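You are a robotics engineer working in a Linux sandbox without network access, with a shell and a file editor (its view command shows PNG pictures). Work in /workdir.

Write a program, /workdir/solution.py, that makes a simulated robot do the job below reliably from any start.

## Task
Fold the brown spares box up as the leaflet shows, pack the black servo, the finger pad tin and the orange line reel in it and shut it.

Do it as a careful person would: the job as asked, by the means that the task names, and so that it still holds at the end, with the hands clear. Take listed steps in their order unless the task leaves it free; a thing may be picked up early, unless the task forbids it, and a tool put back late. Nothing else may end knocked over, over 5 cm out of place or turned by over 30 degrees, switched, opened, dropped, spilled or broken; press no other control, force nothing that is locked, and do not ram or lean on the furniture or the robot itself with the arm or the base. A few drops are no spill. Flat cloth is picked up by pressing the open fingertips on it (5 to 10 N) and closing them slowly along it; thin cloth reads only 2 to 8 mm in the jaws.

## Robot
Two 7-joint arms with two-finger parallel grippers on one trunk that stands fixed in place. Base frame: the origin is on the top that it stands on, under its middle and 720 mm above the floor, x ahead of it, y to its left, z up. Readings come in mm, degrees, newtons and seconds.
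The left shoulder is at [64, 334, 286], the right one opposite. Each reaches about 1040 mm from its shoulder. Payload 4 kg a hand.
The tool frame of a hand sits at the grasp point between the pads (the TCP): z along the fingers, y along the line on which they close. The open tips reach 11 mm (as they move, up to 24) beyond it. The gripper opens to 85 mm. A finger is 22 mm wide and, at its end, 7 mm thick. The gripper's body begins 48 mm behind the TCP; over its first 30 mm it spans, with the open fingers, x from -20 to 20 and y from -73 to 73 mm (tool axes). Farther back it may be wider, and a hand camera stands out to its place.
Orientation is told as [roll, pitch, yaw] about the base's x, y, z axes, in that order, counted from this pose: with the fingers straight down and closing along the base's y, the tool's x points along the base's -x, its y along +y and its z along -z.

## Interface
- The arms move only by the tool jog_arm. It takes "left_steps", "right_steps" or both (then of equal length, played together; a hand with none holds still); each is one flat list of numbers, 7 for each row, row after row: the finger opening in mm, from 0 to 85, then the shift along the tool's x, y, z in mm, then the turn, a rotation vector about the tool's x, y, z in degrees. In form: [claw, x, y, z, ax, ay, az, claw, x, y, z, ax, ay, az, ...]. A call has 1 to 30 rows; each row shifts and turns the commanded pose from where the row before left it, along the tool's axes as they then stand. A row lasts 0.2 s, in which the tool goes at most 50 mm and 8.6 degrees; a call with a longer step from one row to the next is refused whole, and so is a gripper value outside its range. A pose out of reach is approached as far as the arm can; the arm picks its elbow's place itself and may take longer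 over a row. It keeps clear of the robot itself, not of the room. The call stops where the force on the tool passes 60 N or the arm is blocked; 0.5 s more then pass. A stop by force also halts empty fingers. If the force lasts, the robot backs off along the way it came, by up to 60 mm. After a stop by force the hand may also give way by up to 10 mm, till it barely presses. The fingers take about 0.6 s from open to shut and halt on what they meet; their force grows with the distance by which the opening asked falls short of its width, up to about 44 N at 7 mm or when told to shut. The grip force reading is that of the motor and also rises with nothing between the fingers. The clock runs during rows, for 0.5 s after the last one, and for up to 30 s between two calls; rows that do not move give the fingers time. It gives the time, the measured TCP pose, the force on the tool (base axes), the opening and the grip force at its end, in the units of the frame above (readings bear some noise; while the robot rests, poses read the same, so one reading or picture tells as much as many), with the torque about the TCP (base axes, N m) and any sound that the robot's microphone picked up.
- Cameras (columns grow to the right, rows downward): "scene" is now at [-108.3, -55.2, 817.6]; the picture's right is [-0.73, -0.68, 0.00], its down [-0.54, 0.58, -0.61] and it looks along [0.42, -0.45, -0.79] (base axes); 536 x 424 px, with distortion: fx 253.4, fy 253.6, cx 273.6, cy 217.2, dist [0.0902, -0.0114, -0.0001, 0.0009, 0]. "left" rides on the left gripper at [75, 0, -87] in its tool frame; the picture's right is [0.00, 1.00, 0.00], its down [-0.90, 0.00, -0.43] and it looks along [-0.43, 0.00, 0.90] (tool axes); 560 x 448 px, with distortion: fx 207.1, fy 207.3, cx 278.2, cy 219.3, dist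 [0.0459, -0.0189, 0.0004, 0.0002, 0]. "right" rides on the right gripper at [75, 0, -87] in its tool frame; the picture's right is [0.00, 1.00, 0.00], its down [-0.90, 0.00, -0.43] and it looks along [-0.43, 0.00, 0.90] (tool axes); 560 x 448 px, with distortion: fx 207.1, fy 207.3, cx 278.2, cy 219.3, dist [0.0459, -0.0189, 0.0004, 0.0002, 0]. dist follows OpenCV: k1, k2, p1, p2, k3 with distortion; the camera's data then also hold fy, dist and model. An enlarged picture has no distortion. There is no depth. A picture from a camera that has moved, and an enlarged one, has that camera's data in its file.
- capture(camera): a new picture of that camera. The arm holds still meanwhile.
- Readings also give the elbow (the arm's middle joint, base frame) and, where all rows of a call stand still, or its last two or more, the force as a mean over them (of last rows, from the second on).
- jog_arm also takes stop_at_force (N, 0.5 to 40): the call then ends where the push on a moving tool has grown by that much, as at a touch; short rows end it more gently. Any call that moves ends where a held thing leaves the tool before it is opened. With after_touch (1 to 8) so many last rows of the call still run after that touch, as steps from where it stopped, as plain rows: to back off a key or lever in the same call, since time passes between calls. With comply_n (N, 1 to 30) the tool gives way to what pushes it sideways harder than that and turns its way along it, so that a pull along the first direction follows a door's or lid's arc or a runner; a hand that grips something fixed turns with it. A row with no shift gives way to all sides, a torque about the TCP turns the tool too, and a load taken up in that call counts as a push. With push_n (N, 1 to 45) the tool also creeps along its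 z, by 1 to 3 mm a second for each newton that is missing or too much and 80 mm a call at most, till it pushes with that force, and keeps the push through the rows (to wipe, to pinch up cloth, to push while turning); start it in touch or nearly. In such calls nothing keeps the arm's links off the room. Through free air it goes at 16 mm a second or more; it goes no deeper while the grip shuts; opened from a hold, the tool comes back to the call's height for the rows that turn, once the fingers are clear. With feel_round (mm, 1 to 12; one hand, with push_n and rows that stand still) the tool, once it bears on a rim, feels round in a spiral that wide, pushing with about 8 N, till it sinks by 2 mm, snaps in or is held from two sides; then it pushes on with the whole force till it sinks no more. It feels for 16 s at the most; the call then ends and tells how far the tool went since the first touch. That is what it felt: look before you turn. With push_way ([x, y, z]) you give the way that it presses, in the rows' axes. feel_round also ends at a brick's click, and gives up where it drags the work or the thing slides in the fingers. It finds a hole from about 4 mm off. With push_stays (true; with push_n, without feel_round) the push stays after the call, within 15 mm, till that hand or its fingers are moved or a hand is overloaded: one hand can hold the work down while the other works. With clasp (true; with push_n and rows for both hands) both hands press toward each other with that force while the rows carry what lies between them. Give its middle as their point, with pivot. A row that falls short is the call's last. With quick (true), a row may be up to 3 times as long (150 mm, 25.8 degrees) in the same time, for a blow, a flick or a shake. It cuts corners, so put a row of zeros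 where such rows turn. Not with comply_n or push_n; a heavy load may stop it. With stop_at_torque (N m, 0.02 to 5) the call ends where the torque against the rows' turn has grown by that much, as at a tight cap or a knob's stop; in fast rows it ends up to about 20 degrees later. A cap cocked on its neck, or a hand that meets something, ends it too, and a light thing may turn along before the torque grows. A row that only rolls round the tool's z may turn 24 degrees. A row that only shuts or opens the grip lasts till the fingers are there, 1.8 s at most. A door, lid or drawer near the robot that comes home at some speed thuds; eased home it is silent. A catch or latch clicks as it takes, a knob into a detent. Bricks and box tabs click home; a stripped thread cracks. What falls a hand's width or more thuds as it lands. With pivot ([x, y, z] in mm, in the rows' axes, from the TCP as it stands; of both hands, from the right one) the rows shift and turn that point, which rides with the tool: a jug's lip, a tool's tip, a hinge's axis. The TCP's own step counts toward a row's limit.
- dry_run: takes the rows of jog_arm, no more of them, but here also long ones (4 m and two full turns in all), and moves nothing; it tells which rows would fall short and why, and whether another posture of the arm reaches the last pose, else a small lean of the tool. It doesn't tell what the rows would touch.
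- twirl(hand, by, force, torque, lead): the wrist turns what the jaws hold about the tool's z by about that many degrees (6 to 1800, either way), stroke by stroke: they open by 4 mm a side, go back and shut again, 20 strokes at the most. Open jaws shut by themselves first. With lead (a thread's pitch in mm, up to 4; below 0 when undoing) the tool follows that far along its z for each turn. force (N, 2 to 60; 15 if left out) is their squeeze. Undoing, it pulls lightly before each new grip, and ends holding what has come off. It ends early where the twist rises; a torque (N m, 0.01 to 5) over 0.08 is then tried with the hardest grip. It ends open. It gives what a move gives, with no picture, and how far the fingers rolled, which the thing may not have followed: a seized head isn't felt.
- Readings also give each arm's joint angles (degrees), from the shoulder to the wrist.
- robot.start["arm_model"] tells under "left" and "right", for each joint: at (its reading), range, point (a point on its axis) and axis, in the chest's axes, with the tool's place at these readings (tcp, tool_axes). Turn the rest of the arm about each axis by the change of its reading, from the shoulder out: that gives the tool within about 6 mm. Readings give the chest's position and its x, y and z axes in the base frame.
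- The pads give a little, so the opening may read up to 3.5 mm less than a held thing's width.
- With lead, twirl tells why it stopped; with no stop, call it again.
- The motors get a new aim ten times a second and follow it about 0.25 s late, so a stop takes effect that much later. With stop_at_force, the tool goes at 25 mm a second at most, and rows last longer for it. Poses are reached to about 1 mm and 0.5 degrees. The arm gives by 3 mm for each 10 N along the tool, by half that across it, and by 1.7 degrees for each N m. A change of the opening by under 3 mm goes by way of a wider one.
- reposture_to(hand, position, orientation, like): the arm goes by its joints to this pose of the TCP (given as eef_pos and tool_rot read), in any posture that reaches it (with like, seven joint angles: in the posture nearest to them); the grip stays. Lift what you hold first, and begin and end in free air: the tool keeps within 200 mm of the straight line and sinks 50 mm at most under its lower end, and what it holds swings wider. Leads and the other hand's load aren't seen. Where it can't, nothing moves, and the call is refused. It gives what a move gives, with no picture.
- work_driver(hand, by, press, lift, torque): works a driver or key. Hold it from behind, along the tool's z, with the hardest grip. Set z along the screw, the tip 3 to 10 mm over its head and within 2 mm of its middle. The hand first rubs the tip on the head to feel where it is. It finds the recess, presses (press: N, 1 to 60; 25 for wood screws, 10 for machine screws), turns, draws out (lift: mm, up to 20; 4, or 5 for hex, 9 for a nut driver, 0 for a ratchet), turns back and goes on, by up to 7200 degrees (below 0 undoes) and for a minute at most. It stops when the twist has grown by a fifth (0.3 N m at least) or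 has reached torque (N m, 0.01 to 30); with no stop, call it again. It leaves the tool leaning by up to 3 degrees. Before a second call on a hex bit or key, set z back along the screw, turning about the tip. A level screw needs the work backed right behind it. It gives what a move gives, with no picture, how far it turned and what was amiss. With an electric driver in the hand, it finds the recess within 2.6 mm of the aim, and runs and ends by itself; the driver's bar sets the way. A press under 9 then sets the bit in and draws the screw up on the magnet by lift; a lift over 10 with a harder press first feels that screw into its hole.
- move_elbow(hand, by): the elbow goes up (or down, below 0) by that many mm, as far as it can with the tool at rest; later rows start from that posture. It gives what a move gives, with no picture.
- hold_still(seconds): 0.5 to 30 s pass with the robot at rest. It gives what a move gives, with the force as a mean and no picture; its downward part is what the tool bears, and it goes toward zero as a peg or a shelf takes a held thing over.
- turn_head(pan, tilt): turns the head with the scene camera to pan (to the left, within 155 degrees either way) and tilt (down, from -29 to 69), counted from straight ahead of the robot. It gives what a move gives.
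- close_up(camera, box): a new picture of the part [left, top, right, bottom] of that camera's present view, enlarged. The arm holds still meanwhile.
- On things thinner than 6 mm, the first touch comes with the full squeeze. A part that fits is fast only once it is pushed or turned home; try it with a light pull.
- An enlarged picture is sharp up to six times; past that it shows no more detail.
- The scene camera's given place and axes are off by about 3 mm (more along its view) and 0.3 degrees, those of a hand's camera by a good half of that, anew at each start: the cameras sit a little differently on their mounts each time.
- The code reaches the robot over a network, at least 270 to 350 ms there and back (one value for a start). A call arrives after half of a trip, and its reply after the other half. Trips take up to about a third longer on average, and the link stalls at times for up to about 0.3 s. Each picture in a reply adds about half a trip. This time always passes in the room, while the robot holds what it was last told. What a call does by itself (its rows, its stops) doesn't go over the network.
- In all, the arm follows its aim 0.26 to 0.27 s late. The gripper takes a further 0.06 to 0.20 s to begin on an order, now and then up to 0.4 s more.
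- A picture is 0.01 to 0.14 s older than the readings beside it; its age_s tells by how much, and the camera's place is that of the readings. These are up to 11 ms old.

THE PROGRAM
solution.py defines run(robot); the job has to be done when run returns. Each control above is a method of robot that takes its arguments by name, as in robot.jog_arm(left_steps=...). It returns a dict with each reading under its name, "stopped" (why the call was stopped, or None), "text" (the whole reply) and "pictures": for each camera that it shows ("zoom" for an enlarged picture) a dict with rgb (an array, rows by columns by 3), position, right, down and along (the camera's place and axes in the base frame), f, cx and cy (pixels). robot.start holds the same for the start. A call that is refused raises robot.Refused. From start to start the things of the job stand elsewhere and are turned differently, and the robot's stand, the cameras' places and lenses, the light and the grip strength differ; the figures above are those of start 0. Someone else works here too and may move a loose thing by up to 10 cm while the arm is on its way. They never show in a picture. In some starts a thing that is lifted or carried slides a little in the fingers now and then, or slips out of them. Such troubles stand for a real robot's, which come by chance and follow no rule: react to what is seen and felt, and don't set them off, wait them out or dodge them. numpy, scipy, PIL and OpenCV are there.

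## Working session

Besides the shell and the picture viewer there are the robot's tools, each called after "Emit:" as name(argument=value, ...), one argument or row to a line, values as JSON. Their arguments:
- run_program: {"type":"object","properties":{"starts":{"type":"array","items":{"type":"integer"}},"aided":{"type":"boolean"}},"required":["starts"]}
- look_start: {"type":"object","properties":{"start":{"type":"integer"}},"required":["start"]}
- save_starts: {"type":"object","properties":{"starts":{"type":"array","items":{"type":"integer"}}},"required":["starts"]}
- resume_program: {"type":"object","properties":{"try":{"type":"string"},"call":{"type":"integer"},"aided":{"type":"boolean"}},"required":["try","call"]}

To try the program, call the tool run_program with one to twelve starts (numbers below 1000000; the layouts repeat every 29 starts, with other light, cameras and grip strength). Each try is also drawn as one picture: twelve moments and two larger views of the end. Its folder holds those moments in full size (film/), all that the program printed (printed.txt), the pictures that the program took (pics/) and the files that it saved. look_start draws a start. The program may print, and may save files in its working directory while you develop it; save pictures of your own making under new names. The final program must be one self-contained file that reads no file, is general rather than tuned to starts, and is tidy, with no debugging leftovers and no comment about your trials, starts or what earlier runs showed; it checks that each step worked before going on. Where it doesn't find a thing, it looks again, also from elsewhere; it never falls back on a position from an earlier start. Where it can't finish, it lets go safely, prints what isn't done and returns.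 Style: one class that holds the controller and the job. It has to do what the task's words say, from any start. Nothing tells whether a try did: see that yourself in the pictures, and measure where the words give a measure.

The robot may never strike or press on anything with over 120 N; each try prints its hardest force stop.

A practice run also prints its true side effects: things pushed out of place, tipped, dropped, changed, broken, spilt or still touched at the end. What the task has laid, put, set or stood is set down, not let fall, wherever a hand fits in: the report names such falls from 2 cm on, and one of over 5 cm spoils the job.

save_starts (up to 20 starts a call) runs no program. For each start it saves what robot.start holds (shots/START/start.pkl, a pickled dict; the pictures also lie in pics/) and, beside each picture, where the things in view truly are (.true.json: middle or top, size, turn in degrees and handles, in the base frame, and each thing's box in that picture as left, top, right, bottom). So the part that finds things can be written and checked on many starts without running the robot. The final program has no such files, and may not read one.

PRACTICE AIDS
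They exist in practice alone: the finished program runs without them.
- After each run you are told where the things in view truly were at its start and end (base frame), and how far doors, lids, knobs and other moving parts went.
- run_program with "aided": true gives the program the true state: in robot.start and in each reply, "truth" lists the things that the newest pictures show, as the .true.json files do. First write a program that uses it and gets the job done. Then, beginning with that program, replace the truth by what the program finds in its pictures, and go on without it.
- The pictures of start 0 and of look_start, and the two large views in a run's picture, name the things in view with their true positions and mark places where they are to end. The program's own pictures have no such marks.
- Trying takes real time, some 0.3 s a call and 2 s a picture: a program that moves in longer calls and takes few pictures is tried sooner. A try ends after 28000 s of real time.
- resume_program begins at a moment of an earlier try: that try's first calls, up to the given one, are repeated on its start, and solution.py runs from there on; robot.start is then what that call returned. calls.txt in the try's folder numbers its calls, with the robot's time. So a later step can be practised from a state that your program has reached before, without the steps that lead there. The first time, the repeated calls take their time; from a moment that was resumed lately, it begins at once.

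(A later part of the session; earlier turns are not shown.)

```bash
cd /workdir; cat src/e_move.py src/f_carry.py
```

```text
    # ------------------------------------------------------------------ moving

    def call(self, name, **arguments):
        reply = getattr(self.robot, name)(**arguments)
        self.reply = reply if "left_eef_pos" in reply else self.reply
        self.clicks += str(reply.get("heard")).count("click")
        return reply

    def pose(self, hand):
        turned = Rotation.from_euler("xyz", self.reply[hand + "_tool_rot"], degrees=True).as_matrix()
        return vec(*self.reply[hand + "_eef_pos"]), turned @ DOWN

    def force(self, hand):
        return vec(*self.reply[hand + "_wrist_force"])

    def settle(self, *hands):
        """After a move that was cut short, takes the measured poses as the aims."""
        for hand in hands:
            self.aim[hand] = Aim(*self.pose(hand), self.aim[hand].width)

    def chain(self, hand, angles):
        """The TCP, the tool's axes, the joints' places and the Jacobian at these joint angles."""
        model = self.arm_model[hand]
        R, shift, points, axes = np.eye(3), self.chest, [], []
        for angle, at, point, axis in zip(angles, model["at"], np.array(model["point"]), np.array(model["axis"])):
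            points.append(R @ point + shift)
            axes.append(R @ unit(axis))
            R = R @ turn(axis, angle - at)
            shift = points[-1] - R @ point
        p = R @ model["tcp"] + shift
        return p, R @ np.transpose(model["tool_axes"]), np.array(points), np.r_[np.cross(axes, p - points).T, np.transpose(axes)]

    def give(self, hand):
        """The matrix that tells how far a hand yields, where it now is, to a force on it."""
        _, R, _, J = self.chain(hand, self.reply[hand + "_joint angles"])
        return 1e-6 * J[:3] @ J[:3].T + .16 * np.eye(3) + .12 * np.outer(R[:, 2], R[:, 2])

    def shifted(self, hand, shift, step=45):
        aim = self.aim[hand]
        return aim._replace(p=aim.p + shift, step=step)

    def rows(self, hand, way):
        """The rows that lead a hand through these aims, each with the aim that it reaches."""
        p, R = self.aim[hand][:2]
        rows = []
        for aim in way:
            twist = Rotation.from_matrix(R.T @ aim.R).as_rotvec()
            n = int(np.ceil(max(1, np.linalg.norm(aim.p - p) / aim.step, np.degrees(np.linalg.norm(twist)) / 8.4)))
            shift, part = (aim.p - p) / n, Rotation.from_rotvec(twist / n).as_matrix()
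            for _ in range(n):
                row = [aim.width, *(shift @ R), *np.degrees(twist / n)]
                p, R = p + shift, R @ part
                rows.append((row, Aim(p, R, aim.width)))
        return rows

    def move(self, ways, **options):
        """Leads the hands through their lists of aims, together; tells whether they got through."""
        rows = {hand: self.rows(hand, way) for hand, way in ways.items()}
        count = max(map(len, rows.values()))
        for part in rows.values():
            last = part[-1][1]
            part += [([last.width] + [0] * 6, last)] * (count - len(part))
        for first in range(0, count, 30):
            parts = {hand: part[first:first + 30] for hand, part in rows.items()}
            self.call("jog_arm", **options,
                      **{hand + "_steps": [float(x) for row, _ in part for x in row] for hand, part in parts.items()})
            self.aim.update({hand: part[-1][1] for hand, part in parts.items()})
            if self.reply["stopped"] or any(self.lag(hand) > 12 + 2 * np.linalg.norm(self.force(hand)) for hand in rows):
                self.settle(*(HANDS if self.reply["stopped"] else rows))
                return False
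        return True

    def must_move(self, ways):
        if not self.move(ways):
            raise Setback(f"a move ended early ({self.reply['stopped'] or 'out of reach'})")

    def lag(self, hand):
        return np.linalg.norm(self.pose(hand)[0] - self.aim[hand].p)

    def polar(self, hand, aim):
        """A pose as bearing, distance and height of the wrist from the shoulder, heading and lean."""
        span = aim.p - WRIST_TO_TCP * aim.R[:, 2] - self.shoulder[hand]
        bearing = np.degrees(np.arctan2(span[1], span[0]))
        local = turn(Z, -bearing) @ aim.R
        lean = -unit(local[:2, 2]) * np.degrees(np.arccos(np.clip(-local[2, 2], -1, 1)))
        heading, roll = -heading_of(self.tool_turn(0.0, lean).T @ local), self.posture(hand, aim.p, aim.R)[2]
        return vec(bearing, np.hypot(*span[:2]), span[2], roll + wrap(heading - roll), *lean)

    def from_polar(self, hand, q):
        flat = q.reshape(-1, 6)
        about = turn(Z, flat[:, 0])
        R = about @ self.tool_turn(flat[:, 3], flat[:, 4:])
        p = self.shoulder[hand] + about[..., 0] * flat[:, 1:2] + flat[:, 2:3] * Z + WRIST_TO_TCP * R[..., 2]
        return p.reshape(*q.shape[:-1], 3), R.reshape(*q.shape[:-1], 3, 3)

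    def air_gap(self, hand, p, R, width, *others):
        """Least clearance of an arm in free air, from everything, with the other arm at these aims."""
        balls, ease = self.arm_shape(hand, p, R, width)
        gap = np.minimum.reduce([ease + 10, self.room_gap(hand, balls), balls[..., :4, 2].min(-1) - 40])
        if self.angles:
            gap = np.minimum(gap, self.card_gap((balls[..., :14, :] - self.place[0]) @ self.place[1], self.angles))
        for other in others:
            gap = np.minimum(gap, self.ball_gap(balls, self.arm_shape(OTHER[hand], *other[:3])[0]) - 8)
        return gap

    def arms_apart(self, hand, aim, other):
        return self.ball_gap(self.arm_shape(hand, *aim[:3])[0], self.arm_shape(OTHER[hand], *other[:3])[0])

    def route(self, hand, start, goal, other):
        """Aims that lead a hand through free air to its goal, or None."""
        a, b = self.polar(hand, start), self.polar(hand, goal)
        width = max(start.width, goal.width)
        ends = [self.air_gap(hand, *aim[:2], width, other) for aim in (start, goal)]
        if ends[1] < -12 or self.arms_apart(hand, goal, other) < 2:
            return None
        t = np.linspace(0, 1, 25)
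        rise = 5 * (np.abs(b - a) / (6, 45, 45, 8, 8, 8)).max()
        need = np.minimum.reduce([ends[0] - 3 + rise * t, ends[1] - 3 + rise * (1 - t), 0 * t + 22])
        bumps = np.stack([np.interp(t, (0, .25, .75, 1), weights) for weights in ((0, 1, 0, 0), (0, 0, 1, 0))], 1)
        line, rng = a + t[:, None] * (b - a), np.random.default_rng(2)
        bend, best = np.zeros((1, 2, 6)), None
        for spread in (1, .6, 3, 1.5, .6, .3, 0):
            q = line + bumps @ bend
            lack = np.maximum(need - self.air_gap(hand, *self.from_polar(hand, q), width, other), 0).max(1)
            cost = lack + (np.abs(np.diff(q, axis=1)) / (6, 45, 45, 8, 8, 8)).max(2).sum(1) / 3
            k = np.argmin(cost)
            best = (lack[k], q[k], bend[k])
            if lack[k] < 1:
                break
            noise = rng.normal(size=(120, 1, 6)) + .6 * rng.normal(size=(120, 2, 6))
            noise[0] = 0
            bend = bend[k] + spread * noise * (14, 60, 60, 25, 10, 10) * rng.uniform(.3, 1, (120, 1, 1))
        if best[0] > 14:
            return None
        q = best[1]
        effort = np.r_[0, np.cumsum(1e-6 + self.efforts(*self.from_polar(hand, q)))]
        marks = np.linspace(0, effort[-1], int(effort[-1]) + 2)[1:]
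        p, R = self.from_polar(hand, np.stack([np.interp(marks, effort, column) for column in q.T], 1))
        return [Aim(*pose, goal.width, 49) for pose in zip(p, R)]

    @staticmethod
    def efforts(p, R):
        """How many rows the stretches between these poses take."""
        angles = np.degrees(Rotation.from_matrix(np.swapaxes(R[:-1], 1, 2) @ R[1:]).magnitude())
        return np.maximum(np.linalg.norm(np.diff(p, axis=0), axis=1) / 44, angles / 7.8)

    def aside(self, hand, *others):
        """A pose out of the way for a hand, on its own side, with the other arm at these aims."""
        q = np.array(list(itertools.product(np.arange(-96, 97, 12), (320, 400, 480), (170, 260, 330),
                                            (-70, 0, 70), [0], [0])), float)
        p, R = self.from_polar(hand, q)
        gap = self.air_gap(hand, p, R, self.aim[hand].width, *others)
        far = (np.abs(q - self.polar(hand, self.aim[hand])) / (6, 45, 45, 8, 8, 8)).max(1)
        apart = np.min([np.linalg.norm((p - other.p)[:, :2], axis=1) for other in others], 0)
        across = np.maximum(250 - p[:, 1] * np.sign(self.shoulder[hand][1]), 0)
        k = np.argmin(far / 2 + across / 12 - np.minimum(gap, 40) - np.minimum(apart, 350) / 12)
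        return Aim(p[k], R[k], self.aim[hand].width)

    def plans(self, goals):
        """Orders of single moves that may bring the hands to their goals, the shortest first."""
        for order in itertools.permutations(goals):
            if len(order) == 2 or self.arms_apart(order[0], goals[order[0]], self.aim[OTHER[order[0]]]) > 70:
                yield [(hand, goals[hand]) for hand in order]
        for order in itertools.permutations(goals):
            hand, other = order[0], OTHER[order[0]]
            yield [(other, self.aside(other, self.aim[hand], goals[hand]))] + [(h, goals[h]) for h in order]
        for order in itertools.permutations(goals):
            hand, other = order[0], OTHER[order[0]]
            away = self.aside(other, goals[hand])
            yield [(hand, self.aside(hand, self.aim[other], away)), (other, away)] + [(h, goals[h]) for h in order]

    def bring(self, goals):
        """Brings one hand or both through free air to these aims; a hand that is in the way goes aside."""
        for plan in self.plans(goals):
            aims, legs = dict(self.aim), []
            for hand, goal in plan:
                way = self.route(hand, aims[hand], goal, aims[OTHER[hand]])
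                if way is None:
                    break
                aims[hand] = goal
                legs += [{hand: part} for part in self.portions(way)]
            else:
                for leg in legs:
                    self.must_move(leg)
                    self.raise_elbows()
                return
        raise Setback("no free way for the arms")

    @staticmethod
    def portions(way, most=14):
        count = -(-len(way) // most)
        return [way[k * len(way) // count:(k + 1) * len(way) // count] for k in range(count)]

    def raise_elbows(self):
        """Puts an elbow that has drifted sideways back on top, where the clearances count on it."""
        for hand in HANDS:
            off = self.posture(hand, *self.pose(hand))[1] - self.reply[hand + "_elbow"]
            if np.linalg.norm(off) > 80:
                self.call("move_elbow", hand=hand, by=float(off[2] + 30))

    def loaded(self, hand, aim, force, step=5):
        """The aim at which a hand that stands at this aim's pose bears that force; a stretched arm gets less."""
        beyond = self.give(hand) @ force
        return aim._replace(p=aim.p - beyond * min(1, MOST_GIVE / (np.linalg.norm(beyond) + 1e-9)), step=step)

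    def bear(self, hand, force):
        """The aim at which a hand that presses on the card comes to bear that force, or as much of it as its arm can."""
        give, p = self.give(hand), self.pose(hand)[0]
        beyond = p - self.aim[hand].p - give @ self.force(hand) + np.outer(np.linspace(1, .4, 25), give @ force)
        return self.aim[hand]._replace(p=p - beyond[np.argmax(np.linalg.norm(beyond, axis=1) < MOST_GIVE)], step=3)

    def press(self, hand, held, force):
        """The aims that bring a hand down on the card with that force."""
        return [held._replace(p=held.p + 6 * Z, step=30), self.loaded(hand, held, force * Z, 6)]

    def lift_off(self, *hands):
        """Lifts these hands straight up and clear, one after the other."""
        ways, wait = {}, 0
        for hand in hands:
            p = self.pose(hand)[0]
            ways[hand] = [self.aim[hand]] * wait + [self.aim[hand]._replace(p=vec(*p[:2], z), step=step)
                                                    for z, step in ((p[2] + 10, 14), (max(100, p[2] + 55), 25))]
            wait = len(self.rows(hand, ways[hand]))
        self.must_move(ways)

    def pinch(self, hand, width=0.0):
        """Shuts the fingers on the card where they stand, or opens them that wide."""
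        self.pinching = None if width else hand
        self.must_move({hand: [self.aim[hand]._replace(width=width)]})

    # ------------------------------------------------------------------ carrying the things

    def grip_poses(self, name, centres, headings, lean):
        """Tool poses that hold a thing which stands at these places, and their clearances by hand."""
        R = turn(Z, headings + 180.0) @ turn(Y, lean) @ DOWN
        tilt = np.radians(abs(lean))
        p = centres + (5 + 9 * np.cos(tilt) + 11 * np.sin(tilt)) * Z - 12 * R[..., 2]
        width = ITEMS[name][0] + 16
        balls = self.hand_balls(p, R, width)
        near = self.card_gap((balls - self.place[0]) @ self.place[1], self.angles)
        for other, (centre, _) in self.items.items():
            if other != name:
                away = np.linalg.norm((balls[:, :2] - centre)[..., :2], axis=-1).min(1)
                near = np.minimum(near, away - ITEMS[other][1] - 13)
        gaps = {}
        for hand in HANDS:
            shape, ease = self.arm_shape(hand, p[:, None] + np.outer((0, 75), Z), R[:, None], width)
            gaps[hand] = np.minimum(np.minimum(ease, self.room_gap(hand, shape)).min(1), 2 * near + 8)
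        return p, R, gaps

    def plan_carry(self, name, spots, costs):
        """The best hand to take a thing and set it on one of these spots, with both poses and where it ends; or None."""
        centre, yaw = self.items[name]
        headings = yaw + np.arange(0, 360, 180 if name == SERVO else 20)
        spot, heading = np.array(list(itertools.product(range(len(spots)), np.arange(0, 360, 30 if len(spots) > 1 else 10)))).T
        best = (0.0, None)
        for lean in (0.0, 15.0, -15.0, 30.0, -30.0):
            p, R, take = self.grip_poses(name, centre, headings, lean)
            q, Q, leave = self.grip_poses(name, spots[spot], heading, lean)
            for hand in HANDS:
                there = (np.linalg.norm(p + 75 * Z - self.aim[hand].p, axis=1) < 60) & (self.twists(R, self.aim[hand].R) < 12)
                takes = np.minimum(take[hand], 30) + 12 * there * (take[hand] > 5)
                i = np.argmax(takes)
                swing = np.abs(wrap(heading - headings[i])) / 60
                worths = np.minimum(leave[hand], 30) + takes[i] - costs[spot] - swing - (lean / 8) ** 2 + 100
                j = np.argmax(worths * (leave[hand] > 0))
                if min(take[hand][i], leave[hand][j]) > 0 and worths[j] > best[0]:
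                    best = (worths[j], (hand, Aim(p[i], R[i]), Aim(q[j], Q[j]), (spots[spot[j]], yaw + heading[j] - headings[i])))
        return best[1]

    @staticmethod
    def twists(R, other):
        """The angles between tool axes."""
        return np.degrees(np.arccos(np.clip(((R * other).sum((-1, -2)) - 1) / 2, -1, 1)))

    def carry(self, name, spots, costs):
        """Takes a thing and sets it on the best of these spots; tells whether a hand reaches both."""
        hand = None
        for _ in range(5):
            plan = self.plan_carry(name, spots, costs)
            if plan is None:
                return False
            take, leave, end = plan[1:]
            above = Aim(take.p + 75 * Z, take.R, 80)
            if hand == plan[0] and np.linalg.norm(above.p - self.aim[hand].p) < 30 and self.twists(above.R, self.aim[hand].R) < 25:
                break
            hand = plan[0]
            self.bring({hand: above})
            views = self.look(hand)
            if not self.find_item(name, views):
                del self.items[name]
                self.seek_items(views + self.look("scene"))
                hand = None
        else:
            raise Setback(f"the {name} did not stay where it was seen")
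        self.must_move({hand: [above, take._replace(width=80, step=25)]})
        self.carrying = hand, name
        del self.items[name]
        self.must_move({hand: [take._replace(width=ITEMS[name][0] - 11)]})
        self.check_grip()
        self.must_move({hand: [self.shifted(hand, 75 * Z, 25)]})
        self.bring({hand: Aim(leave.p + 75 * Z, leave.R, self.aim[hand].width)})
        self.check_grip()
        self.set_down(leave.p[2])
        self.items[name] = end
        if not self.find_item(name, self.look(hand)):
            del self.items[name]
            raise Setback(f"the {name} was not seen where it was set down")
        return True

    def grips(self):
        hand, name = self.carrying
        return self.reply[hand + "_gripper_width"] > self.aim[hand].width + 2

    def check_grip(self):
        if not self.grips():
            raise Setback(f"the {self.carrying[1]} is not in the hand")

    def set_down(self, height):
        """Lowers what is carried till it is felt to stand, with the TCP about at that height, and lets go."""
        hand, name = self.carrying
        self.move({hand: [self.shifted(hand, (height + 18 - self.aim[hand].p[2]) * Z, 25)]})
        self.move({hand: [self.shifted(hand, -26 * Z, 2.5)]}, stop_at_force=4)
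        self.note("set down", hand)
        self.move({hand: [self.aim[hand]._replace(width=ITEMS[name][0] + 16)]})
        self.carrying = None
        self.lift_off(hand)

    def room_for(self, points, paths):
        """How far points on the table are from where the flat blank goes on these slide paths."""
        origin, axes = self.from_slide(np.concatenate(paths))
        local = np.einsum("kij,nki->nkj", axes, points[:, None] - origin)[..., :2]
        return np.linalg.norm(local - np.clip(local, (-141, -200), (141, 371)), axis=-1).min(1)

    def park(self, name, paths):
        """Sets a thing on a free spot of the table, off these slide paths."""
        spots = self.table_grid(0.0, 30.0).reshape(-1, 3)
        spots = spots[(self.table_gaps(spots).min(-1) > 55) & (self.leaflet_gap(spots) > 80) & (self.trunk_gap(spots) > 70)]
        for other, (centre, _) in self.items.items():
            spots = spots[np.linalg.norm(spots - centre, axis=1) > (105 if other != name else 0)]
        room = self.room_for(spots, paths)
        far = np.linalg.norm(spots - paths[-1][-1] * (1, 1, 0), axis=1) + np.linalg.norm(spots - self.items[name][0], axis=1) / 2
        costs = np.maximum(110 - room, 0) / 3 + far / 40
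        order = [k for k in np.argsort(costs) if room[k] > 78][:240:3]
        if not order or not self.carry(name, spots[order], costs[order]):
            raise Setback(f"no free spot was found for the {name}")

    def clear_way(self, paths, later):
        """Takes the loose things off these slide paths and, where it can, off the later ones too."""
        for name in ITEMS:
            if not self.is_packed(name) and self.room_for(self.items[name][0][None], paths)[0] < 64:
                for count in range(len(later), -1, -1):
                    try:
                        self.park(name, paths + later[:count])
                        break
                    except Setback:
                        if self.carrying or name not in self.items or not count:
                            raise

    def is_packed(self, name):
        inside = name in self.items and np.abs((self.items[name][0] - self.place[0]) @ self.place[1]).max() < 66
        return inside and "front wall" in self.done

    def pack(self):
        """Sets the things in the box; one that no hand can bring there at once is first set down nearer."""
        for name in ITEMS:
            for _ in range(3):
                spot = self.place[0] + self.place[1] @ PACKED[name]
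                if not self.is_packed(name) and not self.carry(name, spot[None], np.zeros(1)):
                    self.park(name, [self.as_slide(self.place)[None]])
            if not self.is_packed(name):
                raise Setback(f"the {name} is not in the box")
        self.face(self.place[0])
        views = self.look("scene", *HANDS)
        for name in (SERVO, REEL):
            if self.spot_item(name, views) and not self.is_packed(name):
                raise Setback(f"the {name} did not stay in the box")
```

```bash
cd /workdir; cat dev/devjob.py dev/e20.py dev/e22.py dev/e24.py dev/mk.sh dev/lg.sh; dev/lg.sh 056 | cut -c1-220; dev/lg.sh 054 | cut -c1-220
```

```text
import builtins, time, pickle, traceback, os
np.set_printoptions(precision=1, suppress=True, linewidth=220)
_log = open('log.txt', 'w')
def print(*a): builtins.print(*a, file=_log, flush=True)
SHORT = lambda n: ''.join(w[0] for w in n.split()).upper() if ' ' in n else n
OVERRIDE = False; MOST_FAILS = 4


class Dev(BoxJob):
    def __init__(self, robot):
        self.T = {}; self.ncall = 0; self.npic = 0
        if 'STATE' in globals():
            import base64
            sts = [pickle.loads(base64.b64decode(s)) for s in STATE]
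            self.which = which = int(np.argmin([sum(np.linalg.norm(s['aim'][h][0] - robot.start[h + '_eef_pos']) for h in HANDS) for s in sts]))
            self.__dict__.update(sts[which]); self.which = which; self.fails = 0; self.__dict__.setdefault('rolled', False); self.robot = robot; self.reply = robot.start
            self.aim = {h: Aim(*x) for h, x in self.aim.items()}; self.steps, self.scores, self.shaped = {}, {}, (None, None)
            self.npic = 0
        else:
            BoxJob.__init__(self, robot)
        self.fake = 'Fake' in str(type(robot)); self.cpu = time.process_time()
        self.upd(robot.start)

    def state(self):
        return {k: ({h: tuple(x) for h, x in v.items()} if k == 'aim' else v) for k, v in self.__dict__.items() if k not in ('robot', 'reply', 'steps', 'scores', 'shaped', 'shots')}

    def upd(self, r):
        new = {t['name'].replace('brown spares box', '').strip() or 'box': t for t in r.get('truth', []) or []}
        self.T.update(new)
        if 'box' in new:
            b = new['box']; o = vec(*b['centre'][:2], 0); yaw = b['yaw']; t = new.get('lid flap')
            if 'inside' in new: o = vec(*new['inside']['top'][:2], 0) + 2 * turn(Z, yaw)[:, 1] * -1
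            if t and 'lid' in self.T and 'back wall' in self.T and abs(self.T['lid']['now']) < 3 and abs(self.T['back wall']['now']) < 3:
                d = vec(*t['pivot']) - o; yaw += wrap(np.degrees(np.arctan2(d[1], d[0])) - 90 - yaw)
            self.tp = o, turn(Z, yaw)

    def call(self, name, **a):
        before = self.reply
        if not self.fake:
            with open('states.pkl', 'ab') as f: pickle.dump((self.ncall, self.state()), f)
        r = BoxJob.call(self, name, **a)
        keep = lambda d: {k: v for k, v in d.items() if k not in ('pictures', 'truth', 'arm_model')}
        if name in ('jog_arm', 'move_elbow') and not self.fake:
            with open('calls.pkl', 'ab') as f: pickle.dump((name, a, keep(before), keep(r)), f)
        self.upd(r); self.ncall += 1
        if self.fake and 'left_steps' in a and hasattr(self, 'inside'): self.clicks = 2
        if name == 'capture':
            p = r['pictures'][a['camera']]
            self.shots = getattr(self, 'shots', [])[-7:] + [({**p, 'rgb': cv2.imencode('.png', p['rgb'])[1]}, keep(self.reply))]
        if r.get('stopped'): print(self.ncall, 'STOP', name, r['stopped'][:110])
        for k in r:
            if 'leant' in k or 'touch' in k: print(self.ncall, 'KEY', k, r[k])
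        if name == 'move_elbow': print('  elbow', a['hand'], round(a['by']), before[a['hand'] + '_joint angles'][2], r[a['hand'] + '_joint angles'][2])
        return r

    def log_look(self, kind, n, state, *args):
        with open('looks.pkl', 'ab') as f: pickle.dump((self.ncall, kind, self.shots[-n:], state, args, dict(self.T), getattr(self, 'tp', None)), f)

    def truths(self):
        t = self.T['leaflet']; self.leaflet = (vec(*t['centre'][:2], 0), turn(Z, t['yaw']))
        self.place = self.tp
        for n in ITEMS:
            if n in self.T: self.items[n] = (vec(*self.T[n]['centre'][:2], self.T[n]['foot_top_z'][0]), self.T[n]['yaw'])

    def survey(self):
        if self.fake:
            self.find_table([self.view(p) for p in self.robot.start['pictures'].values()]); self.truths()
            self.limber_up(); return
        BoxJob.survey(self)
        print(self.ncall, self.reply['time'], 'survey', self.as_slide(self.place), self.leaflet[0], {SHORT(n): v[0][:2] for n, v in self.items.items()})
        if 'leaflet' in self.T: print('   leaflet error', self.leaflet[0][:2] - self.T['leaflet']['centre'][:2], round(wrap(heading_of(self.leaflet[1]) - self.T['leaflet']['yaw']), 1))

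    def look(self, *cameras):
        return [] if self.fake else BoxJob.look(self, *cameras)

    def find_box(self, cameras):
        if self.fake:
            self.guesses = self.guesses[:1]; self.angles = dict(self.guesses[0]); self.reply['time'] += .6 * len(cameras); return
        was, n, state = self.as_slide(self.place), self.ncall, pickle.loads(pickle.dumps(self.state()))
        try:
            BoxJob.find_box(self, cameras)
        finally:
            self.log_look('box', len(cameras) + (self.ncall - n > len(cameras)), state, cameras)
        s = f"{self.ncall} {self.reply['time']:.0f}   box {self.as_slide(self.place)} moved {self.travel(was, self.as_slide(self.place)):.1f}" + ' WIDE' * (self.ncall - n > len(cameras))
        if hasattr(self, 'tp'):
            e = (self.place[0] - self.tp[0]) @ self.tp[1]; a = wrap(heading_of(self.place[1]) - heading_of(self.tp[1]))
            off = {k: (round(v), round(self.T[k]['now'])) for k, v in self.angles.items() if k in self.T and abs(v - self.T[k]['now']) > 7}
            s += f" err {e[:2]} {a:.1f} " + ' '.join(f'{SHORT(k)}{v[0]}/{v[1]}' for k, v in off.items())
            if OVERRIDE and (np.linalg.norm(e) > 7 or abs(a) > 2.5): self.place = self.tp; s += ' OVERRIDDEN'
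        else: s += ' ' + ' '.join(f'{SHORT(k)}{v:.0f}' for k, v in self.angles.items() if abs(v - state['angles'].get(k, 0)) > 3)
        print(s)

    def spot_item(self, name, views):
        return False if self.fake else BoxJob.spot_item(self, name, views)

    def find_item(self, name, views):
        if self.fake: return True
        state = pickle.loads(pickle.dumps(self.state())); ok = BoxJob.find_item(self, name, views); self.log_look('item', 1, state, name)
        s = f"{self.ncall} {self.reply['time']:.0f}   {name} " + (f"{self.items[name][0]} {self.items[name][1]:.0f}" if ok else 'NOT SEEN')
        if ok and name in self.T: s += f" err {self.items[name][0][:2] - self.T[name]['centre'][:2]} {wrap(2 * (self.items[name][1] - self.T[name]['yaw'])) / 2 * (name == SERVO):.0f} tilt {self.T[name]['tilt']}"
        print(s); return ok

    def bring(self, goals):
        try: BoxJob.bring(self, goals)
        except Setback as e:
            if 'free way' in str(e):
                with open('brings.pkl', 'ab') as f: pickle.dump((self.state(), {h: tuple(g) for h, g in goals.items()}), f)
            raise

    def feel_edge(self, *a):
        return np.zeros(3) if self.fake else BoxJob.feel_edge(self, *a)

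    def grips(self):
        return self.fake or BoxJob.grips(self)

    def raise_elbows(self):
        if not self.fake: BoxJob.raise_elbows(self)

    def plan_work(self, now, done, effort):
        if self.fake and not done and os.path.exists('plan.pkl') and not getattr(self, 'fails', 0): plan = pickle.load(open('plan.pkl', 'rb'))
        else: plan = BoxJob.plan_work(self, now, done, effort)
        if self.fake and not done: pickle.dump(plan, open('plan.pkl', 'wb'))
        if len(done) == len(self.done): print(self.ncall, 'PLAN', *[f"{p[-1].round().astype(int).tolist()}{','.join(map(SHORT, n))}" for p, n in plan or []], f'cpu {time.process_time() - self.cpu:.0f}')
        return plan

    def carry(self, name, spots, costs):
        print(self.ncall, f"{self.reply['time']:.0f} CARRY", name, self.items[name][0][:2], len(spots))
        ok = BoxJob.carry(self, name, spots, costs)
        if self.fake or not ok: print('   ->', ok and self.items[name][0][:2])
        return ok

    def slide(self, hand, p, R):
        print(self.ncall, f"{self.reply['time']:.0f} SLIDE", hand, len(p), 'at', (p[0] - self.place[0]) @ self.place[1], 'z', R[0][:, 2] @ self.place[1])
        return BoxJob.slide(self, hand, p, R)

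    def take_up(self, name, *a):
        self.inside = 1; r = BoxJob.take_up(self, name, *a); hand, _, push, hold = r
        lean = lambda R: np.degrees(np.arcsin(-R[:2, 2])).round().astype(int).tolist()
        hd = lambda R: round(heading_of(R))
        print(self.ncall, f"{self.reply['time']:.0f} STEP", SHORT(name), round(self.rate_step(self.step_for(name, self.done), self.place)[0]), hand, 'at', push['p'][0, :2].round(), hd(push['R'][0]), lean(push['R'][0]), 'hold', hold['p'][0, :2].round(), hd(hold['R'][0]), lean(hold['R'][0]))
        return r

    def ang(self):
        now = {k: round(v['now']) for k, v in self.T.items() if 'now' in v}; was = getattr(self, 'was', {})
        ch = {k: v for k, v in now.items() if abs(v - was.get(k, 0)) > (1 if 'lid' not in k else 0)}; self.was = {**was, **ch}
        return ' '.join(f"{SHORT(k)}{v}" for k, v in ch.items())

    def note(self, tag, *hands):
        if self.place is None or self.fake and 'setback' not in tag: return print(self.ncall, tag) if 'setback' in tag else None
        o, B = self.place; to, tB = getattr(self, 'tp', self.place)
        s = f"{self.reply['time']:.0f}   . {tag}:"
        for h in hands[:getattr(self, 'nh', 2)]:
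            p, R = self.pose(h); tip = p + self.reach(np.clip(self.reply[h + '_gripper_width'], 0, 85)) * R[:, 2]
            s += f" {h[0]} tip{(tip - o) @ B} e{np.round((p - self.aim[h].p) @ B).astype(int)} F{np.round(self.force(h) @ B).astype(int)}"
            if self.aim[h].width: s += f" w{self.reply[h + '_gripper_width']}/{self.reply[h + '_grip_force']}"
        tilt = self.T.get('box', {}).get('tilt')
        print(self.ncall, s, '|', self.ang(), *(['| box', np.round((to - o) @ B)[:2], round(np.degrees(np.arcsin((B.T @ tB)[1, 0])), 1), tilt or ''] if np.linalg.norm(to - o) > 4 or abs((B.T @ tB)[1, 0]) > .025 or tilt else []), self.reply.get('heard') or '')

    @staticmethod
    def reach(width):
        return np.sqrt(57.5 ** 2 - (width / 2 - 5.5) ** 2) - 33

    def attempt(self, action):
        def loud():
            try: action()
            except (Setback, self.robot.Refused):
                print('   in', ' < '.join(f.name for f in traceback.extract_tb(__import__('sys').exc_info()[2])[:1:-1])); self.fails = getattr(self, 'fails', 0) + 1; raise
        if getattr(self, 'fails', 0) >= MOST_FAILS and action == self.work: return 'too many setbacks'
        return BoxJob.attempt(self, loud)
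MOST_FAILS = 4


def run(robot):
    j = Dev(robot)
    try:
        j.run()
    except Exception:
        print(traceback.format_exc())
    print('END', j.reply['time'], 'cpu', round(time.process_time() - j.cpu), j.done[-1:], j.ang())
    builtins.print('end', j.reply['time'], j.done[-1:], 'setbacks', getattr(j, 'fails', 0))


def run(robot):
    j = Dev(robot)
    j.done.append('left back ear'); j.done = list(dict.fromkeys(j.done)); j.guesses = [j.angles_after(j.done)]; globals()["FIRM_REACH"] = 900
    try:
        for _ in range(2):
            if not j.attempt(lambda: j.fold('front wall')): break
            j.attempt(j.let_go); j.attempt(lambda: j.find_box(HANDS))
    except Exception:
        print(traceback.format_exc())
    print('END', j.reply['time'], j.done[-1:], j.ang())


def run(robot):
    j = Dev(robot)
    fold = j.fold
    def upto(name):
        if 'front wall' in j.done: raise KeyboardInterrupt
        fold(name)
        if 'front wall' in j.done: raise KeyboardInterrupt
    j.fold = upto
    try:
        j.run()
    except KeyboardInterrupt: pass
    except Exception:
        print(traceback.format_exc())
    print('END', j.reply['time'], j.done[-1:], j.ang())
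#!/bin/bash
# mk.sh eN [run call]... : build experiment (with the states saved after those calls of those runs)
cd /workdir; cat src/*.py dev/devjob.py dev/$1.py > solution.py; shift
if [ -n "$1" ]; then python - "$@" >> solution.py <<'P'
import sys,glob,pickle,base64
out=[]
for run,call in zip(sys.argv[1::2],sys.argv[2::2]):
    f=open(sorted(glob.glob(f'/workdir/runs/{run}*'),key=len)[0]+'/states.pkl','rb')
    while 1:
        n,s=pickle.load(f)
        if n==int(call): break
    out.append(base64.b64encode(pickle.dumps(s)))
print('STATE =',repr(out))
P
fi
python -m py_compile solution.py
#!/bin/bash
# lg.sh RUN [pattern]: compact log
sed -e 's/ [lr] tip\[[^]]*\]//2; s/ \([lr]\) tip\[\([^]]*\)\]/ \1[\2]/g; s/  */ /g; s/\[ /[/g; s/ \]/]/g' /workdir/runs/$1*/log.txt | cut -c1-190
170 418 box [434.1 -347.9 81.9] moved 47.5 err [0.3 0.8] -0.1 
175 429 box [436.1 -348.9 81.6] moved 2.5 err [-0.9 -1.3] -0.4 
175 429 STEP FW 12 right at [-3. -222.] -90 [-7, -1] hold [7. 67.] 179 [17, 5]
176 434 . down: r[1.3 -219.1 0.4] e[1 -1 5] F[-1 2 4] e[-6 -4 33] F[6 5 30] | RFE81 LS74 LBE82 
177 436 . push: r[0.6 -208.5 0.1] e[0 -6 7] F[1 -8 3] e[-11 -2 33] F[2 6 29] | 
178 440 . pried: r[0.5 -199. 30.6] e[0 -8 8] F[-1 -13 5] e[-11 -2 33] F[1 7 31] | IW18 WT19 
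179 446 . lifted: r[1.1 -179.1 44.5] e[1 -4 4] F[1 -4 4] e[-10 -4 33] F[0 4 29] | IW20 WT40 FW6 
180 451 . upright: r[0.6 -155.2 35.2] e[0 -4 3] F[0 -6 1] e[-10 -4 33] F[0 5 28] | IW17 WT66 FW12 
181 456 . rolled: r[1.4 -64.8 69.5] e[1 -1 1] F[0 -2 2] e[-10 -4 33] F[1 5 28] | RFE98 RS83 IW12 WT54 LFE105 FW91 LS79 
182 458 . over: r[0.3 -49. 55.5] e[0 -3 4] F[0 -3 7] e[-10 -4 33] F[1 4 28] | RFE100 IW33 LS83 
184 462 . home 2: r[0.6 -54.6 5.9] e[1 -1 0] F[0 3 0] e[-10 -7 33] F[0 1 28] | RFE89 RS87 IW82 WT69 LFE89 FW88 LS87 
185 464 . home 16: r[-0.2 -65. 6.2] e[0 2 -3] F[0 5 -3] e[-8 -11 33] F[0 -4 26] | IW98 
186 466 . home 22: r[-0.1 -76.5 7.8] e[1 5 -3] F[-1 11 0] e[-7 -13 32] F[-2 -6 24] | IW110 FW90 
187 467 . home 26: r[1.4 -83.5 7.3] e[2 12 -4] F[1 22 1] e[-5 -19 32] F[-2 -13 22] | | box [1. -6.] 0.4 
188 469 . home 6: r[1.5 -84.4 8.] e[2 3 2] F[-2 12 10] e[-8 -11 33] F[1 -4 25] | | box [1. -7.] 0.4 
189 473 . top: r[0.5 -94.2 33.1] e[1 -1 -1] F[0 0 1] e[-10 -8 34] F[-1 0 28] | RFE83 IW61 WT37 LFE84 FW40 LS84 | box [1. -7.] 0.4 
192 476 box [445.6 -348.4 82.1] moved 9.6 err [-0.3 -3.8] 0.1 WT53/37 IW39/61
192 476 . done front wall: | 
 in fold
192 476 . setback: the front wall did not stay folded: | 
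194 476 box [446.1 -348.9 82.1] moved 0.7 err [-0.8 -4.4] 0.1 FW47/40 WT54/37 IW38/61
198 491 box [445.1 -349.4 82.1] moved 1.1 err [-1.4 -3.5] 0.1 FW48/40 WT52/37 IW38/61
198 491 STEP FW 4 right at [-3. -222.] -90 [-7, -1] hold [7. 67.] 179 [17, 5]
200 502 . upright: r[1.1 -112.5 51.4] e[1 -2 0] F[0 -2 0] e[-6 -6 33] F[6 6 31] | RFE88 RS84 LFE88 FW81 
201 505 . rolled: r[0.8 -76.3 55.9] e[1 -5 6] F[1 -4 7] e[-6 -6 33] F[5 5 30] | RFE101 IW52 WT45 LFE99 FW91 
202 508 . over: r[0.7 -54. 42.3] e[1 -2 0] F[1 3 2] e[-7 -6 33] F[6 5 29] | RFE89 IW77 LFE89 FW86 
204 511 . home 2: r[0.4 -58.4 4.1] e[0 -2 -2] F[0 3 0] e[-8 -8 34] F[3 1 28] | RS87 IW105 WT52 FW89 LS87 
205 513 . home 16: r[0.5 -66.8 3.4] e[1 4 -6] F[-1 10 -2] e[-7 -12 32] F[0 -2 25] | IW112 WT56 
206 514 . home 22: r[0.3 -77. 7.7] e[1 7 -3] F[1 18 4] e[-6 -15 32] F[-1 -7 24] | IW119 WT61 
207 STOP jog_arm stopped in row 4 (left hand): the arm was blocked; the commanded pose is now the measured one
 in must_move < push < lock_front < roll_front < fold
207 517 . setback: a move ended early (stopped in row 4 (left hand): the arm was blocked; the commanded pose is now the measured one): | IW110 WT58 | box [0. -18.] 0.9 
210 520 box [483.1 -355.4 82.8] moved 38.5 err [-0.7 -0.5] -0.2 WT56/39 IW47/68
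END 519.9 ['left back ear'] RFE84 IW68 WT39 LFE84 FW52 LS84
170 418 box [434.1 -347.9 81.9] moved 47.5 err [0.3 0.8] -0.1 
175 430 box [436.1 -348.9 81.6] moved 2.5 err [-0.9 -1.3] -0.4 
175 430 STEP FW 12 right at [-3. -222.] -90 [-7, -1] hold [7. 67.] 179 [17, 5]
177 437 . down: r[-0.5 -219. 0.2] e[0 -1 6] F[-1 2 6] e[-7 -5 33] F[4 4 28] | RFE81 LS74 LBE82 
178 439 . push: r[-0.1 -209.4 0.] e[0 -7 9] F[0 -6 6] e[-10 -1 34] F[2 6 30] | 
179 441 . push: r[-0.1 -209.3 0.1] e[-1 -8 9] F[1 -11 4] e[-10 -2 34] F[2 6 29] | 
180 444 . pried: r[-0.1 -200.9 30.3] e[-1 -10 8] F[0 -14 5] e[-11 -1 34] F[2 7 30] | IW15 WT18 FW2 
181 450 . lifted: r[-0.6 -178.6 43.2] e[-1 -2 3] F[0 -4 2] e[-11 -3 34] F[0 4 29] | IW13 WT52 
182 456 . upright: r[-0.6 -155.4 35.6] e[-1 -4 4] F[0 -5 1] e[-11 -3 34] F[0 4 28] | IW10 WT71 FW12 
183 461 . rolled: r[-0.4 -64.5 69.9] e[0 0 2] F[0 -2 2] e[-11 -3 34] F[0 4 28] | RFE99 RS83 IW6 WT59 LFE106 FW91 LS80 
184 463 . over: r[0.2 -48.7 54.8] e[0 -3 4] F[0 -4 5] e[-11 -4 34] F[-1 3 30] | IW31 LFE108 LS84 
186 467 . home 2: r[0.1 -54.6 5.6] e[0 0 0] F[0 3 0] e[-9 -7 33] F[2 1 28] | RFE90 RS90 IW55 WT96 LFE90 FW88 LS90 
187 469 . home 12: r[-0.5 -60.4 5.] e[0 4 -3] F[1 6 1] e[-9 -10 33] F[0 -4 25] | IW62 
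188 470 . home 18: r[-0.2 -63. 5.4] e[1 10 -4] F[1 15 0] e[-8 -13 33] F[-2 -7 25] | IW64 
189 472 . home 24: r[-0.2 -68.9 6.7] e[1 9 -4] F[1 15 1] e[-6 -15 32] F[-2 -9 23] | IW77 WT86 
190 473 . home 28: r[-0.4 -74.8 7.8] e[1 9 -4] F[2 14 0] e[-6 -16 33] F[-1 -8 23] | IW93 WT77 | box [1. -6.] 0.4 
191 474 . home 30: r[-0.9 -80.1 8.7] e[0 9 -4] F[2 15 0] e[-6 -16 32] F[0 -9 24] | IW103 WT71 | box [0. -7.] 0.4 
192 476 . home 18: r[-1.3 -80.3 9.2] e[-1 2 3] F[1 6 4] e[-7 -13 32] F[-2 -6 24] | IW105 FW90 | box [0. -7.] 0.4 
193 478 . home 4: r[0.3 -76.5 5.4] e[0 0 0] F[0 0 -1] e[-8 -10 33] F[-2 -3 25] | | box [0. -7.] 0.4 
194 483 . top: r[0.8 -79. 37.1] e[1 0 1] F[0 3 4] e[-8 -8 34] F[0 -1 26] | IW84 WT73 FW88 | box [0. -7.] 0.4 
197 486 box [438.6 -348.9 81.4] moved 2.5 err [-1.6 2.2] -0.6 IW38/60
197 486 . done front wall: | RFE84 RS86 IW60 WT54 LFE84 FW50 LS85 
 in fold
197 486 . setback: the front wall did not stay folded: | 
199 486 box [440.1 -348.9 81.6] moved 1.5 err [-1.2 0.7] -0.4 IW46/60
203 503 box [434.6 -347.4 81.6] moved 5.7 err [-0.5 6.3] -0.4 IW38/60
203 503 STEP FW 13 right at [0. -222.] -90 [0, -1] hold [7. 67.] 179 [17, 5]
205 514 . upright: r[-0.4 -114.4 50.3] e[0 -4 0] F[-1 -6 -3] e[-7 -6 34] F[5 3 30] | RFE94 IW58 WT51 LFE94 FW91 | box [1. -6.] 0.4 
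206 516 . rolled: r[1.2 -75.1 55.2] e[1 -4 6] F[-1 -4 5] e[-8 -1 33] F[6 9 32] | RFE144 RS77 IW38 WT43 LFE144 FW99 LS77 lid-1 
207 518 . over: r[1.1 -61.4 55.3] e[1 -9 13] F[0 -8 14] e[-8 -1 33] F[5 9 31] | RFE142 
208 STOP jog_arm stopped in row 6 (right hand): the force on the tool changed by as much as was asked; the commanded pose now l
 in roll_front < fold
208 520 . setback: the inner wall did not go down: | RFE127 RS79 IW48 WT45 LFE128 FW87 lid0 
211 523 box [430.1 -349.4 81.8] moved 5.0 err [-1. 5.7] -0.2 IW38/53
END 522.7 ['left back ear'] RFE84 IW53 WT48 LFE85 FW55
```

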